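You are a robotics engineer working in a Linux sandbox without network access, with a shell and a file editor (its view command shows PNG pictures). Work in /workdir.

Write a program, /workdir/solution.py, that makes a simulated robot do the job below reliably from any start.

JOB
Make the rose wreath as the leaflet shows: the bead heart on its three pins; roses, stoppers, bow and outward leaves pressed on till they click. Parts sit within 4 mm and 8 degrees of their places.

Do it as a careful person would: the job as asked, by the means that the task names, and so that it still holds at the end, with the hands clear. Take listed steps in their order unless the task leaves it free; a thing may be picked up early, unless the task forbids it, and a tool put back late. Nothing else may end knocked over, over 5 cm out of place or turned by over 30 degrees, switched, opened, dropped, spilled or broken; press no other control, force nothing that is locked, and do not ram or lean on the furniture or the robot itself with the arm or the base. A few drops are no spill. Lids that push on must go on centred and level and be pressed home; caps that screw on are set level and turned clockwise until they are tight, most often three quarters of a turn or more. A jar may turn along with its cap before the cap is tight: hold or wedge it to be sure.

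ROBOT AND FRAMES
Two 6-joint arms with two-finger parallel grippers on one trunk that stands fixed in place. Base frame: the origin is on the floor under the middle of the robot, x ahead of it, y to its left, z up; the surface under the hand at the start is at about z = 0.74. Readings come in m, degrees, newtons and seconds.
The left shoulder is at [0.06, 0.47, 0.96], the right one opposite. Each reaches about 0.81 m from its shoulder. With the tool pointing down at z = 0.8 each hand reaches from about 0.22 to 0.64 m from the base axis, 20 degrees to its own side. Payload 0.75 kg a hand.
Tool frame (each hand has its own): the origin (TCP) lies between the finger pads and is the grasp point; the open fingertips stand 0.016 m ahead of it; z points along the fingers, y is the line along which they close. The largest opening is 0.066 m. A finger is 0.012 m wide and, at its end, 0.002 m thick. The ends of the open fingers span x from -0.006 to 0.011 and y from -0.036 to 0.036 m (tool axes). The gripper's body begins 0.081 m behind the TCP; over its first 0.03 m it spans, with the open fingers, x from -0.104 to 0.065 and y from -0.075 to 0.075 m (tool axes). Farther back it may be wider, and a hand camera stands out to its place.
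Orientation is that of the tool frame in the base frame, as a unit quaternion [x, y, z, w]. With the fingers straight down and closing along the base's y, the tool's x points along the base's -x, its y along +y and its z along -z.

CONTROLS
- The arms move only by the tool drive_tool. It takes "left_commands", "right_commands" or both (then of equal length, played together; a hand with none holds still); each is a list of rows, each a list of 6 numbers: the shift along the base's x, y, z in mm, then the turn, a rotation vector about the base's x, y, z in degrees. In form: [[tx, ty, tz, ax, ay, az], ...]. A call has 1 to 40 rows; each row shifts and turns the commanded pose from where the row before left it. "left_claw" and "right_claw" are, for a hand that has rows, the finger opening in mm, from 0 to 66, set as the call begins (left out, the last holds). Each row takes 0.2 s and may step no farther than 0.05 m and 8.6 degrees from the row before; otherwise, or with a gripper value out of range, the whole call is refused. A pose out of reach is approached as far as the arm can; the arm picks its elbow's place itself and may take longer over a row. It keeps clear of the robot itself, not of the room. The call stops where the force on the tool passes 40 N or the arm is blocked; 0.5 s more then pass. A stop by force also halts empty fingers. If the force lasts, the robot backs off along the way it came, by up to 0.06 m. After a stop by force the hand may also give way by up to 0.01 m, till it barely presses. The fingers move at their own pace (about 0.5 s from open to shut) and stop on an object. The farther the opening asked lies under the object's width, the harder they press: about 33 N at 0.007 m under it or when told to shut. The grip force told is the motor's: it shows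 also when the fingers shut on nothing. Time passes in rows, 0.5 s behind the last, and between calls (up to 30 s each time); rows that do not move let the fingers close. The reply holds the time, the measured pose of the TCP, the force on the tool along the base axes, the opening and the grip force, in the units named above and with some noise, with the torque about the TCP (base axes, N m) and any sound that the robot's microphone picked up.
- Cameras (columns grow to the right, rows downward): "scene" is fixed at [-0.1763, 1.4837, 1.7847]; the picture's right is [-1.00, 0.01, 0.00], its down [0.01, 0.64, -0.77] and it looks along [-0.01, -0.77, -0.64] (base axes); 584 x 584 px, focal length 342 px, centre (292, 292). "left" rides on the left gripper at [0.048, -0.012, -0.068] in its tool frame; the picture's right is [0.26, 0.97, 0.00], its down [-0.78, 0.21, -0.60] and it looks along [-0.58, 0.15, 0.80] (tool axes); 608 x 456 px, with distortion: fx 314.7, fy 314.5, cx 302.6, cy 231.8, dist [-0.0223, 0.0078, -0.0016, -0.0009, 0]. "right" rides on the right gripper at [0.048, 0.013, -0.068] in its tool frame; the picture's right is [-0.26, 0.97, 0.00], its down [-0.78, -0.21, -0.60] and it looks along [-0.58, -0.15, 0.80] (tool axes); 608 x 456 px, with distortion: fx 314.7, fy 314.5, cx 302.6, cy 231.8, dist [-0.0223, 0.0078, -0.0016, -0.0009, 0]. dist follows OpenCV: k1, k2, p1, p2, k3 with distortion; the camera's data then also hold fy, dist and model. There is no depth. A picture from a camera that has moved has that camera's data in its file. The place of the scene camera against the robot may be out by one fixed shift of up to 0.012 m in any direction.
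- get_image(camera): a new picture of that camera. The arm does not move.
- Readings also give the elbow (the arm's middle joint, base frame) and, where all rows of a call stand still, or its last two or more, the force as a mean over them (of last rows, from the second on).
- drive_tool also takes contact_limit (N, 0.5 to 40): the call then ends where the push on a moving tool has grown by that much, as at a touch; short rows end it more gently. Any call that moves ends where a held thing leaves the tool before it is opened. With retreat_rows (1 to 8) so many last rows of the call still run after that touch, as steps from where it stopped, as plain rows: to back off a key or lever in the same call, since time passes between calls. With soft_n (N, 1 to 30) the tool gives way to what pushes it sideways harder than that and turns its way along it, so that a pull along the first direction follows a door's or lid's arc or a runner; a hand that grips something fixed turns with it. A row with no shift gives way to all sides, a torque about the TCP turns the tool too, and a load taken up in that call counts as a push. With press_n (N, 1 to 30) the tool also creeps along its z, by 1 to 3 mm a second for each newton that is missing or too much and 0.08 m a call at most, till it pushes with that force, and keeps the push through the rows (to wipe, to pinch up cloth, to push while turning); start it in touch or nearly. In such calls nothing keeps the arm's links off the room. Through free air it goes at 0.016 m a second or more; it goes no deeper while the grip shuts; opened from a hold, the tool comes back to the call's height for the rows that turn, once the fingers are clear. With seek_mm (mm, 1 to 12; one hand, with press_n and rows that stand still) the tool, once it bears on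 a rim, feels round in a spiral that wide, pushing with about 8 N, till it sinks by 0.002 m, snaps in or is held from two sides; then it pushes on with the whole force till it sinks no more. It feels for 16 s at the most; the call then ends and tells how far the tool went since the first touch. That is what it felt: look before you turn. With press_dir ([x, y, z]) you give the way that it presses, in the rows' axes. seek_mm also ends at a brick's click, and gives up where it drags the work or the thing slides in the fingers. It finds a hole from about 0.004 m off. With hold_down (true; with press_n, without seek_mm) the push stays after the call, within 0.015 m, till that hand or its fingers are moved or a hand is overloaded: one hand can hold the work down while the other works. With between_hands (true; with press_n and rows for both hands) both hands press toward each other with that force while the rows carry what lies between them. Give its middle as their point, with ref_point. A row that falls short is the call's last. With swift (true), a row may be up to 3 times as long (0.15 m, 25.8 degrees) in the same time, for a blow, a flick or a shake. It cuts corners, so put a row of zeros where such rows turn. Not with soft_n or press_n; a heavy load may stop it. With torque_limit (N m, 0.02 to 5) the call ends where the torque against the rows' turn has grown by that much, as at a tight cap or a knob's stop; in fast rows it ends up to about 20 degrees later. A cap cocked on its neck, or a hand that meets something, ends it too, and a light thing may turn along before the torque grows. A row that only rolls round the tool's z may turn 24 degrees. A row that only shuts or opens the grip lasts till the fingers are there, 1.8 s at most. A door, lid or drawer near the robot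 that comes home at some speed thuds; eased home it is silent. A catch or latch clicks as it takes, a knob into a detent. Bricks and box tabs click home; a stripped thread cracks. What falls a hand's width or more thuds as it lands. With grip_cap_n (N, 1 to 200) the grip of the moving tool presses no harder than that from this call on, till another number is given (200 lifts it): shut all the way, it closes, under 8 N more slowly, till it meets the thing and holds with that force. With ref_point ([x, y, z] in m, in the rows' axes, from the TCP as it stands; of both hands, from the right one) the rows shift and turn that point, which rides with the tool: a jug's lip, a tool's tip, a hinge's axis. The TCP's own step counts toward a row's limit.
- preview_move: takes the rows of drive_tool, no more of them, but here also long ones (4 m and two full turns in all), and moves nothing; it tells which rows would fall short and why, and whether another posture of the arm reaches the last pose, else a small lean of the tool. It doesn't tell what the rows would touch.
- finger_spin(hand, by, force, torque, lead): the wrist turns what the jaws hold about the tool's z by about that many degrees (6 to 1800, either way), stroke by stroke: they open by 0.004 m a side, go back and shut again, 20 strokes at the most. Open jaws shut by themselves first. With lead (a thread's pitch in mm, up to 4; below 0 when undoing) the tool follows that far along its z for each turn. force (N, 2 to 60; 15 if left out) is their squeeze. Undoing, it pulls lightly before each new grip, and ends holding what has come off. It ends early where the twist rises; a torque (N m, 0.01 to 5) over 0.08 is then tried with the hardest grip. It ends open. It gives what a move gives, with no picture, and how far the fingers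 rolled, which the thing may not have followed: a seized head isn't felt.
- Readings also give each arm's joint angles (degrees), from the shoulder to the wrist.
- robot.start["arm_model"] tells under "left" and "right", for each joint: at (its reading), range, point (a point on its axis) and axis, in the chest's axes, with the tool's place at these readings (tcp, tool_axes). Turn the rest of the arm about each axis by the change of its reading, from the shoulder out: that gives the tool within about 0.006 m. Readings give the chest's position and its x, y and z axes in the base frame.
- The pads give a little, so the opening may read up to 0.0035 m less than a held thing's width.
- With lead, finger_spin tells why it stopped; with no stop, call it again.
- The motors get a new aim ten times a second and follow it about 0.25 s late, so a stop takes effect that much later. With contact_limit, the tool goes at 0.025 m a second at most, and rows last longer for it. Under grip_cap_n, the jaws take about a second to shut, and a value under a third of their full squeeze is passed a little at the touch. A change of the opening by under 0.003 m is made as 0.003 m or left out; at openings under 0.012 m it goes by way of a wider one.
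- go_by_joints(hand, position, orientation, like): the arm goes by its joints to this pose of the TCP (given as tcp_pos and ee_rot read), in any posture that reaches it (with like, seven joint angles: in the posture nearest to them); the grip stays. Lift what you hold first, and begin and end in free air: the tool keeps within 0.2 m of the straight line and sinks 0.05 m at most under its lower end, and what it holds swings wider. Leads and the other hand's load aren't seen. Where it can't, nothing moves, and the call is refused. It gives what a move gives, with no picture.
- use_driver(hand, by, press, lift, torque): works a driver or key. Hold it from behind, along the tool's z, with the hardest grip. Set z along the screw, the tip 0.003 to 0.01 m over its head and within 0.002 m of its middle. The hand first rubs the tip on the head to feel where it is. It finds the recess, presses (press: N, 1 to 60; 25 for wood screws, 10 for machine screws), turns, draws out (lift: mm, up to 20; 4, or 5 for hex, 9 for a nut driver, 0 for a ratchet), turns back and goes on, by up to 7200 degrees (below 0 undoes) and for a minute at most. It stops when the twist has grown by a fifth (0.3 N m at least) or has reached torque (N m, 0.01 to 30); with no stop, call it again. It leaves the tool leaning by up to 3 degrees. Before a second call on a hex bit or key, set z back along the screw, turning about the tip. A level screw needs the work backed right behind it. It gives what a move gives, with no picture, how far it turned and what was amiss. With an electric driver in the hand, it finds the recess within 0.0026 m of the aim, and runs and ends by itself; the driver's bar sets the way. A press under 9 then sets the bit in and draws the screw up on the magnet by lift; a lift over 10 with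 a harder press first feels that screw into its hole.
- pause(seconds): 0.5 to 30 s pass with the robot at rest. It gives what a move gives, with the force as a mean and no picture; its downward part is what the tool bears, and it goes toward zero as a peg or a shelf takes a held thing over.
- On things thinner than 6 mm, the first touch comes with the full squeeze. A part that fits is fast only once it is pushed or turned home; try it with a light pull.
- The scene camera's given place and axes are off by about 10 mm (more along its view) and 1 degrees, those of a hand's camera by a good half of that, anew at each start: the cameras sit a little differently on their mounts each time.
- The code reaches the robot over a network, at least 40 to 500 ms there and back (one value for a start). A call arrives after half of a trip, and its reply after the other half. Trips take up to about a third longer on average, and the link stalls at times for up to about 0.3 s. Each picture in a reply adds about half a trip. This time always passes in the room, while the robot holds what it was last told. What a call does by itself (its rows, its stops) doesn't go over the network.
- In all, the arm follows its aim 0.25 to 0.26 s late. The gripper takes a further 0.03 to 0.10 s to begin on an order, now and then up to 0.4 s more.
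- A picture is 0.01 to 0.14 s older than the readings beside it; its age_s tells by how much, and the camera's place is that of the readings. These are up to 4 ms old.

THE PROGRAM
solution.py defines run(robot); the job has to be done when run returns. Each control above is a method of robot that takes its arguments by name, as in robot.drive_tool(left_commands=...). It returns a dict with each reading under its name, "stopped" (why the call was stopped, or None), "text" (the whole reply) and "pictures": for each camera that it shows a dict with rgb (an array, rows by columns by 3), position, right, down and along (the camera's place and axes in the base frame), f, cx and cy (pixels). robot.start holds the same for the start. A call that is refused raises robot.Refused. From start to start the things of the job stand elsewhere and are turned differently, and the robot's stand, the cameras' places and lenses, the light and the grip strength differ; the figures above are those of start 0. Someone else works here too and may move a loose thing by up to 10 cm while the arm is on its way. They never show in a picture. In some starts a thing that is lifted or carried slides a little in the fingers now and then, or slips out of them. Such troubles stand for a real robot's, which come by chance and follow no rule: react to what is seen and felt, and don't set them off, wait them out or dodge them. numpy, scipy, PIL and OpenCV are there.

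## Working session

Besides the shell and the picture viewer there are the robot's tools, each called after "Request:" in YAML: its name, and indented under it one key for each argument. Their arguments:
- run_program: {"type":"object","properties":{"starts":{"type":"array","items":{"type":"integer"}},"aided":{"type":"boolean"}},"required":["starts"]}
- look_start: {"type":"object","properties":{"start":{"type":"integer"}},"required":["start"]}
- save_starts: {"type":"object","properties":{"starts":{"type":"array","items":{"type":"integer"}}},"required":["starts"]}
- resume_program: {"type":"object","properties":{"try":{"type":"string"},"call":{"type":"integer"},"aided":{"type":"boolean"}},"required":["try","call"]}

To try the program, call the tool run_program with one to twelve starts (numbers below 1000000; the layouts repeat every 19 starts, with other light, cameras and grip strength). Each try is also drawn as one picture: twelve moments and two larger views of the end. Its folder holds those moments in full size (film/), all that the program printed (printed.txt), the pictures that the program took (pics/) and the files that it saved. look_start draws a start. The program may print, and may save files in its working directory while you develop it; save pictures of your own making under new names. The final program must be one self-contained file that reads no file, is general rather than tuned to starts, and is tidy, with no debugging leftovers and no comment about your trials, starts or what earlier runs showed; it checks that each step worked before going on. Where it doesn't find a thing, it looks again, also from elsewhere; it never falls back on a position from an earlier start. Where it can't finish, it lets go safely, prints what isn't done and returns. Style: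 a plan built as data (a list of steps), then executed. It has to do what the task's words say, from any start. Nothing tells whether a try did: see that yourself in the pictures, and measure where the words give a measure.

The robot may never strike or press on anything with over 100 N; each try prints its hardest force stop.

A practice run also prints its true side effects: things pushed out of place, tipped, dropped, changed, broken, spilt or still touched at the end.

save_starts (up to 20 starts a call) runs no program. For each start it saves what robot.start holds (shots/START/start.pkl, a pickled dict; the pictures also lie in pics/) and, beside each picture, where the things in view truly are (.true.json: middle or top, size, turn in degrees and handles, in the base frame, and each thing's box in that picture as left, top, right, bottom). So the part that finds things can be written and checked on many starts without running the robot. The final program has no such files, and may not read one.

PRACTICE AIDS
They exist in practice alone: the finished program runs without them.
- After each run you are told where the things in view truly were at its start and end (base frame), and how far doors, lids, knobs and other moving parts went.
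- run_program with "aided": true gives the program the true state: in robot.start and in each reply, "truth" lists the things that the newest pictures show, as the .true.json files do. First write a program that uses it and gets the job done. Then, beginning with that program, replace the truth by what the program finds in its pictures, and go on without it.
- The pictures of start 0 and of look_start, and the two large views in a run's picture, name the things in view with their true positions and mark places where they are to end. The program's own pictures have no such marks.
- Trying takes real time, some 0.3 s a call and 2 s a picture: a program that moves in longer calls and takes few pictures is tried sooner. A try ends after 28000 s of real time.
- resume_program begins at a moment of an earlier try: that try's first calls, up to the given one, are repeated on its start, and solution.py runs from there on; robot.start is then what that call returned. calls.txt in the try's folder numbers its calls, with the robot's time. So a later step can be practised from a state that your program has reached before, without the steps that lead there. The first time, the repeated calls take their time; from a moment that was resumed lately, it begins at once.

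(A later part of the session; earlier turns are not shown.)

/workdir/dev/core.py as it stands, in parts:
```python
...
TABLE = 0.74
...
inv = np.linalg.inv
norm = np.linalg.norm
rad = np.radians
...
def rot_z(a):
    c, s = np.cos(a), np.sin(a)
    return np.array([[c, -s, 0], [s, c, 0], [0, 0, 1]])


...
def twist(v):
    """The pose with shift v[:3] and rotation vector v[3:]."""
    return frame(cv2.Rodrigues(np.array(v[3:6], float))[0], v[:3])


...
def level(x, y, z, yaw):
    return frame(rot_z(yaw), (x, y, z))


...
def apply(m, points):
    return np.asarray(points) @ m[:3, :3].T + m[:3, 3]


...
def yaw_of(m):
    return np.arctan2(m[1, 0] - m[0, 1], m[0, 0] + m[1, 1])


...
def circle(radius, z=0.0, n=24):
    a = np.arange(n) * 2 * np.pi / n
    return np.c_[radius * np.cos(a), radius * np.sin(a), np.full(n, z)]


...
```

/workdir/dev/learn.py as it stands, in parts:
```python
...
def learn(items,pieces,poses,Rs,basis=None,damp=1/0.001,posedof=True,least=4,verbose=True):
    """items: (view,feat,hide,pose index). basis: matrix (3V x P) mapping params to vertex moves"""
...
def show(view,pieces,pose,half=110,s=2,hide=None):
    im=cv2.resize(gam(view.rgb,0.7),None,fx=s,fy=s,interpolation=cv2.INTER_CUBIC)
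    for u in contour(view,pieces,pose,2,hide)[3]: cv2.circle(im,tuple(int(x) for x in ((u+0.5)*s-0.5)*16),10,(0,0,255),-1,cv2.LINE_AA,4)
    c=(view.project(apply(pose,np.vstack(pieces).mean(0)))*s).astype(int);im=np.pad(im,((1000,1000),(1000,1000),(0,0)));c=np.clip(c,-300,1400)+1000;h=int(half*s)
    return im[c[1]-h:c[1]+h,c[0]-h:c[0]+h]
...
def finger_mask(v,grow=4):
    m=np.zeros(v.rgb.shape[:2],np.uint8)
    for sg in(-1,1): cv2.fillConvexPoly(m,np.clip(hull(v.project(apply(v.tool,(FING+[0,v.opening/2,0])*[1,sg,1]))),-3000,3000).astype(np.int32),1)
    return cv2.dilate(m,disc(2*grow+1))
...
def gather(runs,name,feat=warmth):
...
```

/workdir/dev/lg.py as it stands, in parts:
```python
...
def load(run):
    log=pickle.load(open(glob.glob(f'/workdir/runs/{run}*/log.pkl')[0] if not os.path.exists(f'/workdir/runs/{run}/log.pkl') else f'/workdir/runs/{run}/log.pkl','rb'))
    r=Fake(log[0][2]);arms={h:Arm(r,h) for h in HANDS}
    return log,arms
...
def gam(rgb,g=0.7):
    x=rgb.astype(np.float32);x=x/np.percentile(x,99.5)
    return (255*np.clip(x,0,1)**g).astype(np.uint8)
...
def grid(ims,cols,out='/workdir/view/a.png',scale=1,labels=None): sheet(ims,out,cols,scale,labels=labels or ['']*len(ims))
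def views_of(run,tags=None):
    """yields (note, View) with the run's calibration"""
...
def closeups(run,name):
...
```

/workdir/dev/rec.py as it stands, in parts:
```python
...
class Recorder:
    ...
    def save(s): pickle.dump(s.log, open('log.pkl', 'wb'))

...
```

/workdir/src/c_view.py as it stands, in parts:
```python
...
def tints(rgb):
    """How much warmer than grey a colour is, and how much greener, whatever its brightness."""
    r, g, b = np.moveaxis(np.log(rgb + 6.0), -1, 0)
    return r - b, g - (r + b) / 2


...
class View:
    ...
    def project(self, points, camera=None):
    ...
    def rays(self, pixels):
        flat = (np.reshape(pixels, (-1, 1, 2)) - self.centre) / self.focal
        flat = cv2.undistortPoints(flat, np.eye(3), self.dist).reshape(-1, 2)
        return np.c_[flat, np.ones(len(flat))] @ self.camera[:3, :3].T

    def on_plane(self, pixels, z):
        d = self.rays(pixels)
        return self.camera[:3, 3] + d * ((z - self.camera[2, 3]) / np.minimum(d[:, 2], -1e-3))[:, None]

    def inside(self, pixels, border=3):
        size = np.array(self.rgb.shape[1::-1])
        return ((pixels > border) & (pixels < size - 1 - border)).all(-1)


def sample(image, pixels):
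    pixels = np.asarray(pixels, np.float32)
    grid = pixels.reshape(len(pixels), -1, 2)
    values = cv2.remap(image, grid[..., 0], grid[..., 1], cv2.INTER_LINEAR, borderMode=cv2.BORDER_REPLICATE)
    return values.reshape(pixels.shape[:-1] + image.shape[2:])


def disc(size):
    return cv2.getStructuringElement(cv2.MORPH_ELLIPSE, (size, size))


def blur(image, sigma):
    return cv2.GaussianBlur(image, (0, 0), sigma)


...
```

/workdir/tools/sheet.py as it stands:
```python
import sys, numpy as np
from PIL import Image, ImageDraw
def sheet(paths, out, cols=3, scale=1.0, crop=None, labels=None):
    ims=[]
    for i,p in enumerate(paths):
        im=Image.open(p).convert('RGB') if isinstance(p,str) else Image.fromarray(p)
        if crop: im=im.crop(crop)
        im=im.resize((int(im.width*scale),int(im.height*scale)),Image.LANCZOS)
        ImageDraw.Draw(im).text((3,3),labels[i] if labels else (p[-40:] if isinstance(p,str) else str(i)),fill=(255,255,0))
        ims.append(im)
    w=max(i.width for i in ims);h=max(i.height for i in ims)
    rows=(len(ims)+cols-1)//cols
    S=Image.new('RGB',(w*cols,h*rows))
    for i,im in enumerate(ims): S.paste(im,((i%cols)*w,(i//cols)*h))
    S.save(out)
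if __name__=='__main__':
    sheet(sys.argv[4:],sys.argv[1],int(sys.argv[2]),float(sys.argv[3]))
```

View /workdir/view/a.png

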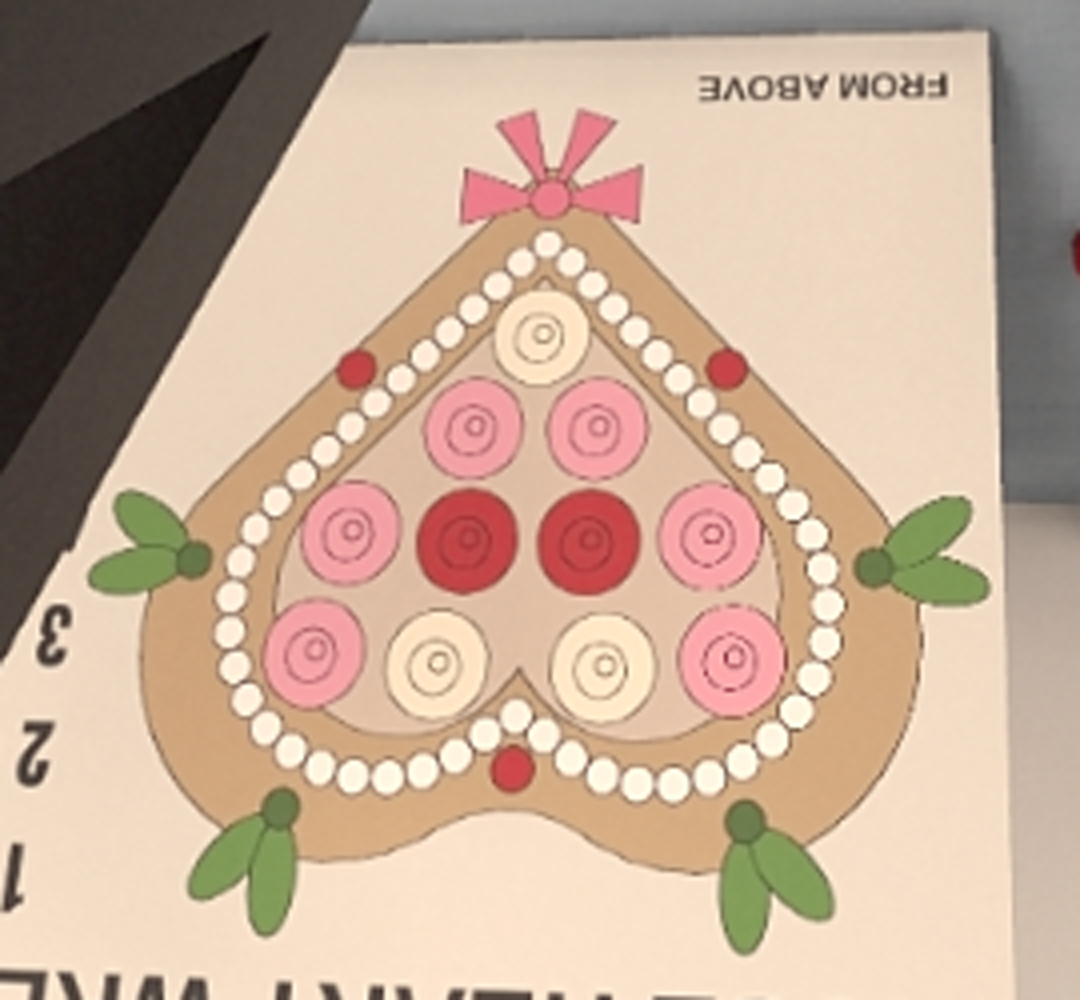

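```bash
cd /workdir/dev; cat > an15.py <<'E'
from lg import *
V,arms,form=views_of('006_start2',('survey',))
v=V[8]
def und(p):
    p=(np.array(p,float)+0.5)/4-0.5+[100,170]
    return cv2.undistortPoints(((p-v.centre)/v.focal).reshape(-1,1,2),np.eye(3),v.dist).reshape(-1,2)
px=[(551,198),(357,369),(727,369),(512,768),(192,560),(874,567),(281,808),(745,821),(467,541),(589,542)]
mm=[(-126,0),(-46,-85),(-46,85),(123,0),(39.3,-150.1),(39.3,150.1),(140.7,-97.9),(140.7,97.9),(30,-27),(30,27)]
H,_=cv2.findHomography(und(px),np.array(mm,float))
f=lambda p:cv2.perspectiveTransform(und(p)[None],H)[0]
print(f(px)-mm)
# rectified picture
g=np.arange(-210,210,0.35);Y,X=np.meshgrid(g,g)
q=cv2.perspectiveTransform(np.stack([X+15,Y],-1).reshape(1,-1,2),inv(H))[0]
u=v.project(np.c_[q,np.ones(len(q))],np.eye(4)).reshape(len(g),len(g),2)
im=sample(v.rgb,u);w,gr=tints(im)
m=(gr>0.17)&(im.sum(2)>120)
n,lab,st,c=cv2.connectedComponentsWithStats(m.astype(np.uint8))
for i in range(1,n):
    if st[i,4]>3000:
        P=np.c_[X[lab==i]+15,Y[lab==i]];hub=min(np.array(mm),key=lambda h:norm(h-P.mean(0)));d=P-hub;d=d[norm(d,axis=1)>12]
        print(hub,np.degrees(np.arctan2(*d.mean(0)[::-1])),len(d))
b=f([(548,243),(516,716)]);print(b)
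Image.fromarray(gam(im)).save('/workdir/view/a.png')
E
python3 an15.py
```

```text
[[-0.2449 -0.1317]
 [ 0.111   0.6184]
 [ 0.1877 -0.254 ]
 [-0.4469 -0.1973]
 [ 0.2943 -0.4495]
 [ 0.0388  0.0947]
 [-0.0736  0.1683]
 [ 0.2766  0.0916]
 [-0.0253  0.0443]
 [-0.1177  0.0153]]
[ 39.3 150.1] 101.45351458373484 9885
[  39.3 -150.1] -101.87709450323256 9641
[140.7 -97.9] -23.158837851576088 9945
[140.7  97.9] 22.66682157460204 10150
[[-104.5578   -0.0717]
 [ 101.9233    0.0232]]
```

```bash
cd /workdir/dev; cat > an15.py <<'E'
from learn import *
V=closeups('009_start3','leaf')+closeups('009_start6','leaf')
print(len(V))
ims=[]
for v in V[:24]:
    c=v.project(apply(v.part,[0,0,0.008])).astype(int)
    im=np.pad(gam(v.rgb),((200,200),(200,200),(0,0)))[c[1]+100:c[1]+300,c[0]+100:c[0]+300]
    ims.append(im)
grid(ims,6,scale=1.3)
E
python3 an15.py
```

```text
30
```

View /workdir/view/a.png

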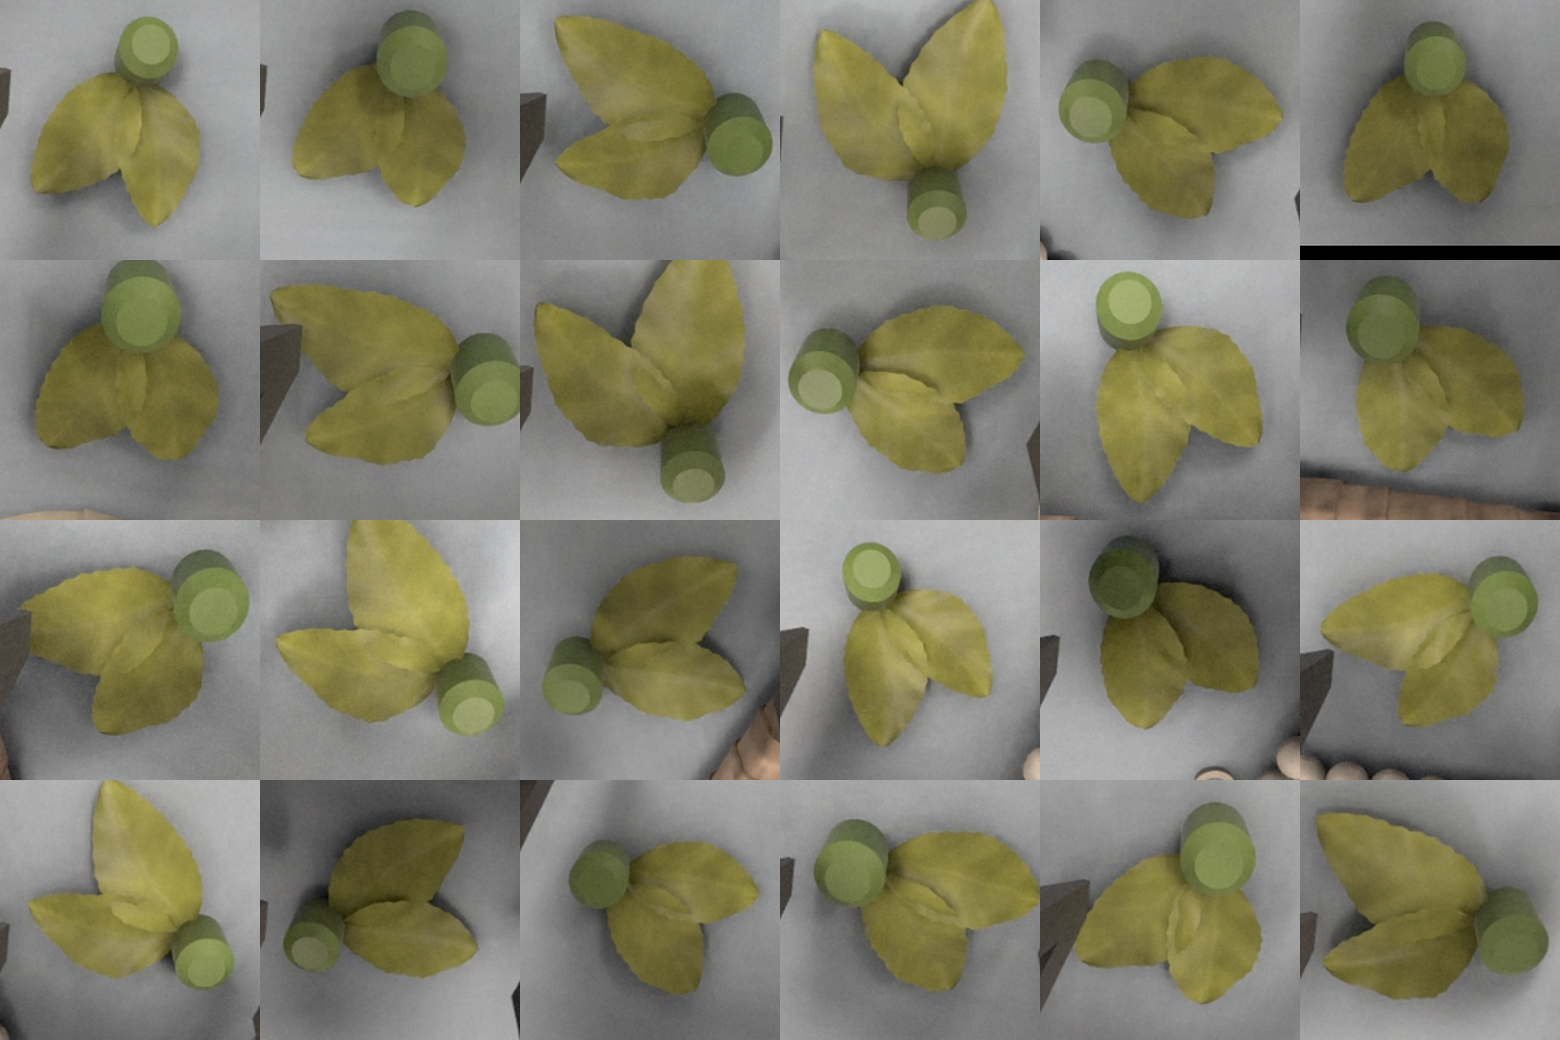

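```bash
cd /workdir/dev; cat > an16.py <<'E'
from learn import *
from scipy.linalg import block_diag
def feat(v): return blur(v.rgb[...,1]-v.rgb[...,2],0.7)
items,poses=gather(['009_start3','009_start6'],'leaf',feat)
T=level(0,-0.020,0,np.pi/2)   # model: x along the leaves, origin under the hub
truth=[p@T for p in poses]
hub=np.vstack([circle(0.008,0,16),circle(0.008,0.015,16),circle(0.005,0.019,16)])
def blade(ang):
    s=np.array([0,.12,.3,.5,.72,.88,1,.88,.72,.5,.3,.12]);w=np.array([0,.65,.95,1,.75,.4,0,-.4,-.75,-1,-.95,-.65])
    p=np.c_[0.006+s*0.043,w*0.012,np.full(12,0.006)]
    return p@rot_z(ang).T
pieces=[hub,blade(rad(22)),blade(rad(-22))]
def basis(V):
    B=np.zeros((48,3,5));u=circle(1,0,16)
    B[:16,:,0]=u;B[16:32,:,0]=u;B[16:32,2,1]=1;B[32:,:,2]=u;B[32:,2,3]=1;B[:16,:,4]=u
    return block_diag(B.reshape(-1,5)[:,:4],np.eye(72))
pieces,poses=learn(items,pieces,truth,[14,14,12,10,8,8,6,6,4,4,3,3,3,3,2,2,2,2,2,2,2,2],basis,damp=1/0.002)
print(pieces[0][[0,16,32]]*1e3);print((pieces[1]*1e3).round(1));print((pieces[2]*1e3).round(1))
for p,t in zip(poses,truth): d=inv(t)@p;print((p-t)[:3,3]*1e3,np.degrees(yaw_of(d)))
pickle.dump((pieces,poses),open('leaf1.pkl','wb'))
grid([show(v,pieces,poses[k],100,1.6,h) for v,f,h,k in items[:12]],4)
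E
time python3 an16.py
```

```text
14 4723 4.085 9.61
14 5080 1.27 4.47
12 5156 0.833 2.24
10 5185 0.7 1.79
8 5177 0.656 1.69
8 5181 0.647 1.66
6 5189 0.643 1.62
6 5192 0.636 1.61
4 5195 0.632 1.58
4 5194 0.632 1.59
3 5202 0.629 1.59
3 5201 0.631 1.58
3 5201 0.63 1.59
3 5202 0.629 1.58
2 5184 0.622 1.52
2 5183 0.62 1.52
2 5182 0.617 1.52
2 5180 0.615 1.53
2 5179 0.615 1.52
2 5177 0.614 1.52
2 5175 0.612 1.52
2 5177 0.612 1.52
[[ 7.9566  0.      0.    ]
 [ 7.9566  0.     16.4638]
 [ 5.1151  0.     19.0677]]
[[ 4.9  2.5  4.5]
 [ 8.6 13.4  6.4]
 [14.2 20.5  9.5]
 [22.6 24.5  8. ]
 [31.5 24.7  6. ]
 [42.  21.9  5.6]
 [47.9 18.2  3. ]
 [45.4 12.6  5.6]
 [38.   5.4  8.9]
 [29.6  0.5 11.5]
 [21.4 -2.9  6.3]
 [13.3 -3.1  6. ]]
[[  4.4  -2.9   4.4]
 [ 13.4   2.8   5.9]
 [ 21.8   3.5   6. ]
 [ 32.5   3.2   9. ]
 [ 40.1  -3.9   5.8]
 [ 45.5 -13.1   5.3]
 [ 47.2 -20.3   2.9]
 [ 40.9 -22.5   5.8]
 [ 28.8 -22.    9.5]
 [ 20.8 -19.8   8.1]
 [ 14.2 -16.4   6.6]
 [  8.8 -11.3   4.2]]
[-2.4362 -2.1964  0.    ] 1.0345279804032084
[-2.3051 -2.1949  0.    ] 1.2489281636879173
[-2.9428 -1.676   0.    ] 0.8877847690396806
[-3.5637 -2.2115  0.    ] 1.1612742396111364
[-2.0939  1.2031  0.    ] 1.3870096474872406
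[-2.0689 -1.9263  0.    ] 1.3241279072438756
real	0m2.723s
user	0m3.206s
sys	0m0.335s
```

View /workdir/view/a.png

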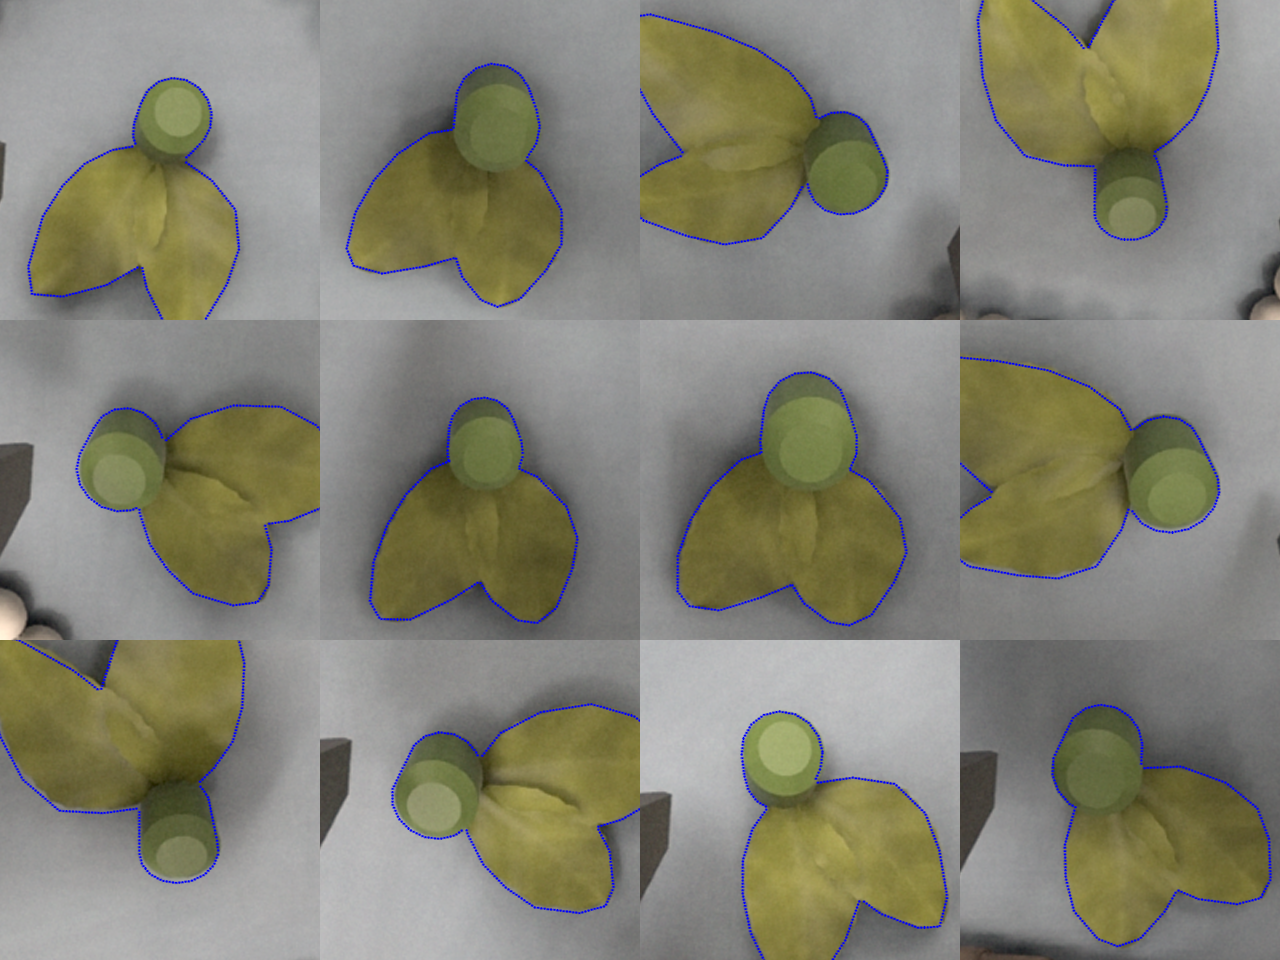

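```bash
cd /workdir/dev; cat > an15.py <<'E'
from learn import *
pieces,poses=pickle.load(open('rose1.pkl','rb'))
for p in pieces:
    q=(p-[-0.00033,-0.00094,0])*1e3
    print(' '.join(f"({np.hypot(x,y):.0f},{np.degrees(np.arctan2(y,x)):.0f},{z:.0f})" for x,y,z in q))
V,arms,form=views_of('008_start2',('pre','open','held','hover'))
ims=[gam(v.rgb) for v in V[4:8]]
V=closeups('009_start3','bead')
ims+=[gam(v.rgb) for v in V[:1]+V[3:7]]
grid(ims,3,scale=0.85)
E
python3 an15.py
```

```text
(27,45,22) (27,64,23) (30,77,22) (30,84,23) (28,92,25) (23,106,26) (1,71,14)
(26,-50,27) (28,-36,24) (29,-29,24) (30,-22,26) (29,-15,27) (25,-3,27) (1,71,14)
(21,-96,28) (21,-78,35) (26,-67,28) (27,-59,28) (27,-45,26) (23,-37,28) (1,71,14)
(23,-178,27) (23,-162,29) (23,-148,29) (26,-143,20) (26,-135,23) (24,-120,22) (1,71,14)
(25,104,30) (28,115,26) (29,124,25) (25,134,31) (25,147,27) (25,163,28) (1,71,14)
(25,144,27) (25,158,28) (25,168,31) (25,180,22) (23,-166,27) (24,-153,28) (1,71,14)
(24,-27,33) (24,-22,34) (27,-2,30) (27,5,29) (26,13,29) (24,26,27) (1,71,14)
(21,17,30) (24,23,28) (27,47,22) (25,47,27) (24,64,32) (23,73,31) (1,71,14)
(24,-142,27) (26,-126,29) (27,-118,31) (25,-109,32) (23,-98,33) (21,-84,32) (1,71,14)
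(20,123,37) (24,134,32) (25,157,27) (25,173,31) (19,-177,34) (18,-158,33) (1,71,14)
(18,-94,35) (22,-80,34) (24,-65,33) (22,-49,37) (21,-33,37) (17,-20,36) (1,71,14)
(21,57,38) (21,73,33) (22,92,33) (27,110,29) (23,121,34) (18,133,35) (1,71,14)
(15,4,37) (16,47,37) (16,89,37) (15,132,37) (16,177,38) (17,-145,39) (14,-89,37) (15,-41,37) (1,71,14)
```

View /workdir/view/a.png

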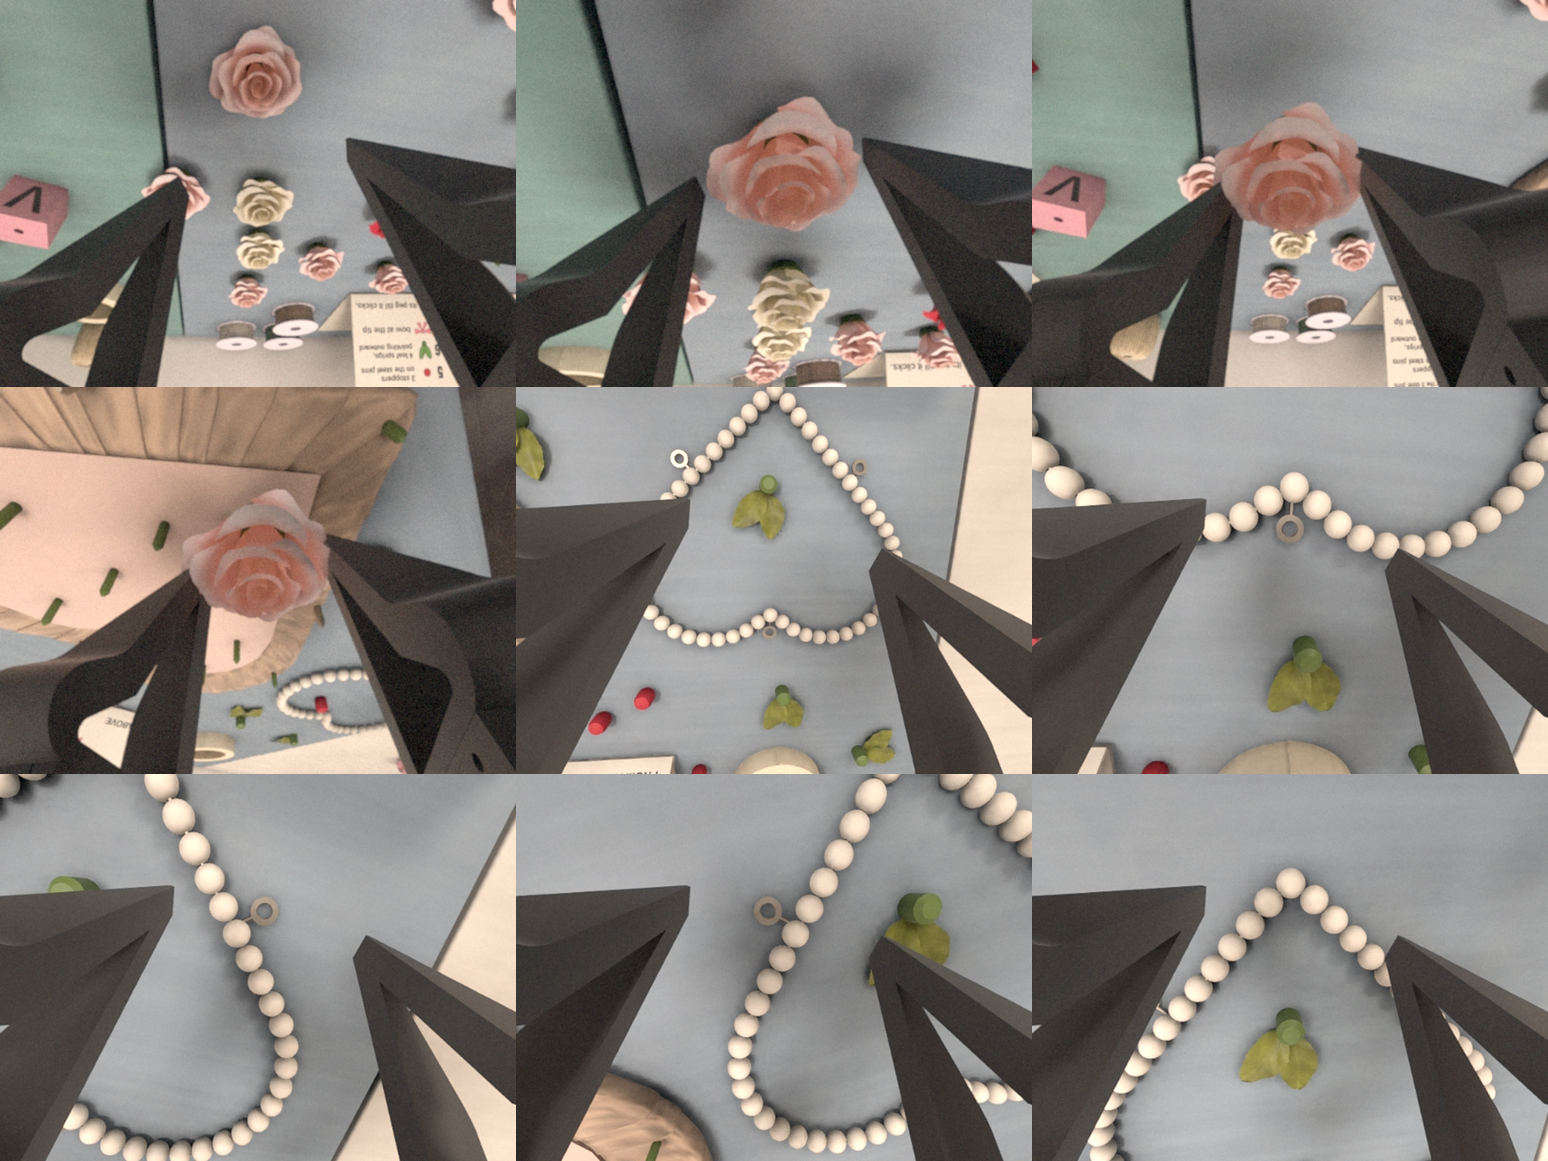

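```bash
cd /workdir/dev; cat > an15.py <<'E'
import json,glob,numpy as np,collections
A=collections.defaultdict(list)
for s in range(19):
    T={}
    for f in glob.glob(f'/workdir/shots/{s}/pics/*.true.json'):
        for t in json.load(open(f))['things']: T[(t['name'],*t['centre'])]=t
    for t in T.values(): A[t['name']].append((s,t))
for n,l in A.items():
    if 'rose' in n or 'leaf s' in n or 'form' in n: continue
    print(n,l[0][1]['size'],' '.join(f"{s}:({t['centre'][0]*1e3:.0f},{t['centre'][1]*1e3:.0f},{t['yaw']:.0f})" for s,t in l[:19]))
print([ (s,round(t['yaw'])) for s,t in A['pegged heart form']])
print([ round(t['yaw']) for s,t in A['leaf sprig']])
E
python3 an15.py
```

```text
eyelet bead heart [0.276, 0.246, 0.015] 0:(373,520,-88) 1:(372,332,-90) 2:(340,427,-87) 3:(370,408,-90) 4:(356,415,-89) 5:(354,424,-87) 6:(370,408,-90) 7:(361,414,-91) 8:(359,421,-91) 9:(357,423,-85) 10:(370,408,-90) 11:(353,426,-87) 12:(351,428,-95) 13:(372,432,-89) 14:(352,434,-90) 15:(348,432,-88) 16:(307,376,-88) 17:(345,431,-93) 18:(370,408,-90)
red stopper [0.018, 0.018, 0.02] 5:(553,431,150) 5:(429,389,-66) 16:(566,288,159)
[(0, -90), (1, -90), (2, -90), (3, -90), (4, -90), (5, -90), (6, -90), (7, -90), (8, -90), (9, -90), (10, -90), (11, -90), (12, -90), (13, -90), (14, -90), (15, -90), (16, -90), (17, -90), (18, -90)]
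[-76, -80, -151, 27, -85, -130, -7, -48, -84, -132, 121, -77, -108, -101, 14, -90, -80, -84, 90, 84, -92, -113, 14, -87, -63, -16, 164, -83, -122, 142, 44, -99, -96, 87, 154, -82, -80, 24, -44, -80, -115, -166, -76, -79, -81, 41, -59, -92, -79, -134, -82, -91, -67, -46, -58, -80, -94, 7, -132, -58, -76, 12, -50, -108, -95, -81, -65, -103, 133, -179, -91, -73, -106, 20]
```

```bash
cd /workdir/dev; cat > an15.py <<'E'
from lg import *
ims=[]
for s in range(19):
    st=pickle.load(open(f'/workdir/shots/{s}/start.pkl','rb'))
    ims.append(gam(st['pictures']['scene']['rgb'][150:390,0:230],0.8))
grid(ims,5,scale=1.35,labels=[str(i) for i in range(19)])
E
python3 an15.py
```

```text
(no output)
```

View /workdir/view/a.png

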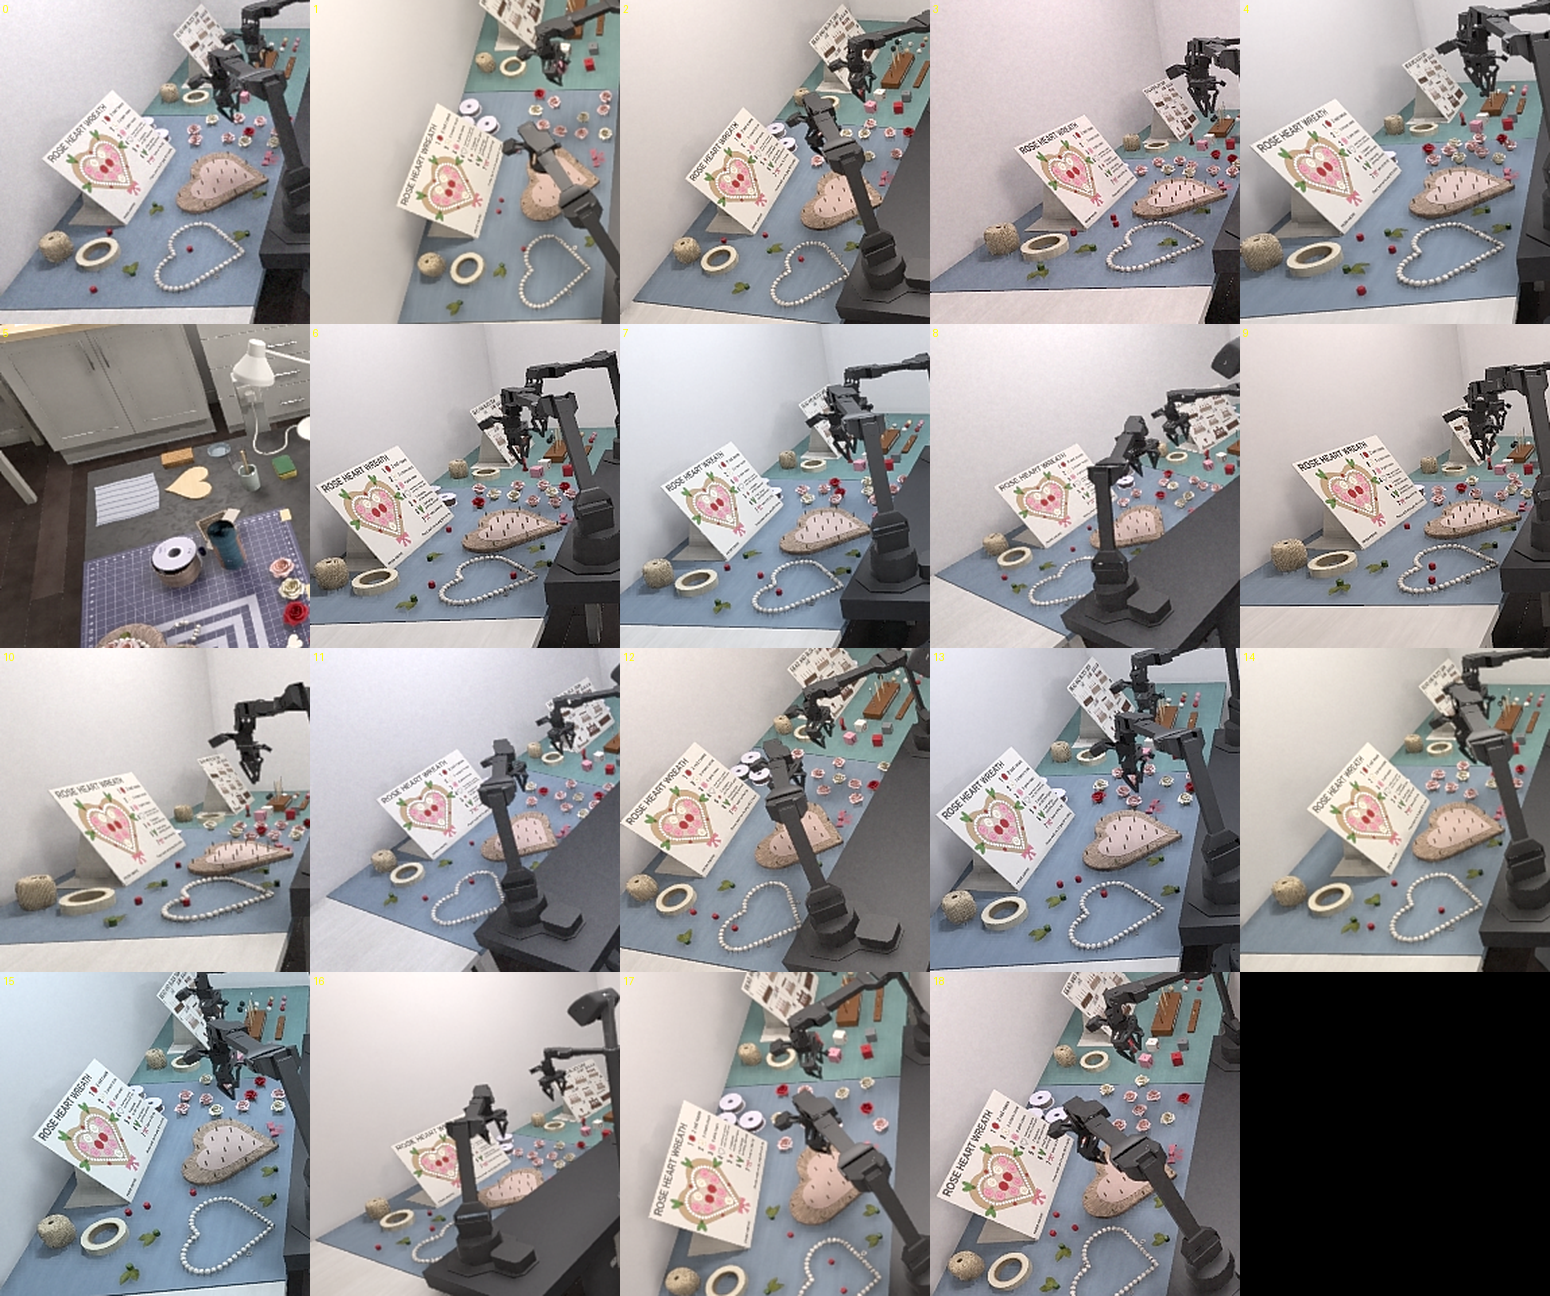

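```bash
cd /workdir/dev; cat > an15.py <<'E'
from lg import *
V,arms,form=views_of('006_start2',('survey',))
v=V[8]
def pix(p): return (np.array(p,float)+0.5)/4-0.5+[100,170]
def und(p): return cv2.undistortPoints(((p-v.centre)/v.focal).reshape(-1,1,2),np.eye(3),v.dist).reshape(-1,2)
px=[(551,198),(357,369),(727,369),(512,768),(192,560),(874,567),(281,808),(745,821),(467,541),(589,542)]
mm=np.array([(-126,0),(-46,-85),(-46,85),(123,0),(39.3,-150.1),(39.3,150.1),(140.7,-97.9),(140.7,97.9),(30,-27),(30,27)])/1e3
ok,r,t=cv2.solvePnP(np.c_[mm,np.zeros(10)],und(pix(px)),np.eye(3),None)
n=(v.camera@twist(np.r_[t[:,0],r[:,0]]))[:3,2];print('normal',n,np.degrees(np.arccos(n[2])))
c=v.on_plane(pix([(989,32),(400,43)]),TABLE);print(c,'form',form[:3,3])
d=v.rays(np.array([[353.,452]]));print(v.camera[:3,3]+d*((c[0]-v.camera[:3,3])@n/(d@n)))
v=V[5];print(v.on_plane(np.array([[538-364,387-273]])/0.6,TABLE))
V,arms,form=views_of('009_start3',('survey',))
print({t['name']:(t['centre'],t['size'],t['yaw']) for v in V for t in v.truth if not any(k in t['name'] for k in('rose','leaf s'))})
E
python3 an15.py
```

```text
normal [-0.8629 -0.0339  0.5043] 59.71777938968868
[[0.6366 0.2904 0.74  ]
 [0.6453 0.0984 0.74  ]] form [0.3486 0.0715 0.74  ]
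[[0.7908 0.2966 1.0044]]
[[ 0.6567 -0.1321  0.74  ]]
{'pegged heart form': ([0.392, 0.07, 0.762], [0.339, 0.302, 0.044], -90.0), 'eyelet bead heart': ([0.37, 0.408, 0.747], [0.276, 0.246, 0.015], -90.0)}
```

```bash
cd /workdir/dev; cat > an15.py <<'E'
from lg import *
ims=[]
for run,i in [('006_start2',3),('006_start5',3),('006_start15',3),('006_start2',2),('006_start5',7),('006_start15',9)]:
    V,arms,form=views_of(run,('survey',));v=V[i]
    w,g=tints(blur(v.rgb,1))
    ims.append(np.clip(np.stack([w*200,128+g*500,v.rgb.mean(2)*0.8],-1),0,255).astype(np.uint8))
    if i==3:
        m=(g<-0.2)&(w>0.3)&(w<1.1)
        n,lab,st,c=cv2.connectedComponentsWithStats(m.astype(np.uint8))
        for k in range(1,n):
            if st[k,4]>500: print(run,c[k].round(),st[k,4],np.percentile(w[lab==k],[10,50,90]),np.percentile(g[lab==k],[10,50,90]))
grid(ims,3,scale=0.85)
E
python3 an15.py
```

```text
006_start2 [366. 105.] 2507 [0.4618 0.6739 0.7155] [-0.4068 -0.374  -0.2574]
006_start2 [ 34. 263.] 1377 [0.4488 0.4769 0.4976] [-0.2458 -0.2327 -0.2165]
006_start5 [ 89. 101.] 522 [0.4347 0.7341 1.0436] [-0.606  -0.4143 -0.2383]
006_start5 [382. 138.] 2314 [0.462  0.6651 0.6983] [-0.3958 -0.3682 -0.2539]
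006_start5 [ 16. 262.] 1178 [0.4424 0.4601 0.4739] [-0.239  -0.2297 -0.2131]
006_start15 [395. 108.] 2550 [0.4537 0.6774 0.7124] [-0.4043 -0.3755 -0.2571]
006_start15 [ 18. 250.] 1301 [0.4457 0.4732 0.4963] [-0.2421 -0.2315 -0.2142]
```

View /workdir/view/a.png

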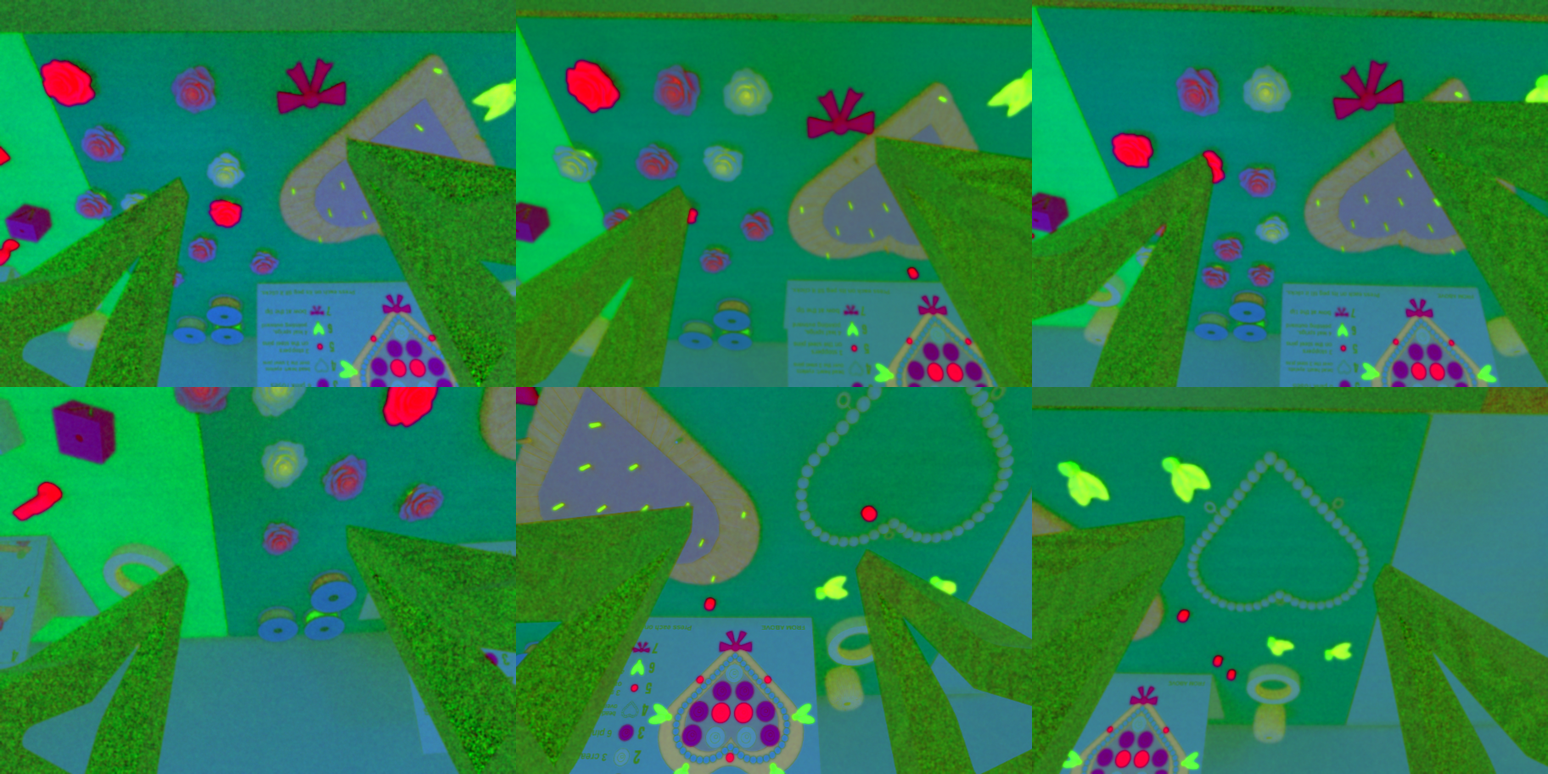

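```bash
cd /workdir/dev; cat > an17.py <<'E'
from learn import *
from scipy.linalg import block_diag
from scipy.spatial import ConvexHull
def feat(v): return blur(v.rgb[...,0]*1.0-0.3*v.rgb[...,2],0.7)
items=[];poses=[]
for run in ['009_start3','009_start6']:
    V=closeups(run,'bead');keys={}
    for v in V:
        k=tuple(v.t['centre'])
        if k not in keys: keys[k]=len(poses);poses.append(v.part@level(0,0,0,np.pi/2)@level(-0.011,0,0,0))
        items.append((v,feat(v),finger_mask(v),keys[k]))
print(len(items),len(poses))
# mosaic
acc=0;cnt=0
for v,f,h,k in items[:9]:
    g=(np.arange(600)+0.5)/600*0.32-0.16;X,Y=np.meshgrid(g,g)
    u=v.project(apply(poses[k],np.stack([X+0.012,Y,X*0+0.007],-1)));ok=v.inside(u)&(sample(h,u)==0)
    acc=acc+sample(v.rgb,u)*ok[...,None];cnt=cnt+ok
m=(acc/np.maximum(cnt,1)[...,None]).astype(np.float32);r=m[...,0]
d=blur(r,7)-blur(r,13);pk=np.argwhere((d==cv2.dilate(d,disc(17)))&(d>7))
P=np.c_[g[pk[:,1]]+0.012,g[pk[:,0]]];print(len(P))
im=gam(m)
for y,x in pk: cv2.circle(im,(int(x),int(y)),2,(0,0,255),-1)
Image.fromarray(im).save('/workdir/view/a.png')
P=P[np.argsort(np.arctan2(P[:,1],P[:,0]))];print((P*1e3).round().tolist())
pickle.dump((P,poses),open('beads0.pkl','wb'))
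E
python3 an17.py
```

```text
18 2
59
[[-109.0, -0.0], [-100.0, -12.0], [-89.0, -22.0], [-78.0, -33.0], [-67.0, -43.0], [-134.0, -111.0], [-55.0, -55.0], [-122.0, -139.0], [-126.0, -160.0], [-44.0, -65.0], [-47.0, -90.0], [-33.0, -75.0], [-5.0, -17.0], [-22.0, -87.0], [-11.0, -97.0], [1.0, -107.0], [12.0, -118.0], [24.0, -127.0], [38.0, -131.0], [53.0, -134.0], [69.0, -132.0], [83.0, -127.0], [96.0, -120.0], [107.0, -110.0], [116.0, -97.0], [123.0, -83.0], [126.0, -69.0], [126.0, -53.0], [123.0, -39.0], [116.0, -26.0], [106.0, -13.0], [98.0, 0.0], [107.0, 14.0], [116.0, 25.0], [123.0, 39.0], [125.0, 54.0], [126.0, 69.0], [122.0, 84.0], [116.0, 98.0], [107.0, 110.0], [95.0, 120.0], [82.0, 128.0], [68.0, 132.0], [52.0, 133.0], [37.0, 131.0], [22.0, 126.0], [10.0, 118.0], [-1.0, 107.0], [-12.0, 97.0], [-23.0, 86.0], [-34.0, 75.0], [-45.0, 65.0], [-137.0, 160.0], [-57.0, 55.0], [-145.0, 128.0], [-67.0, 44.0], [-78.0, 33.0], [-89.0, 23.0], [-100.0, 12.0]]
```

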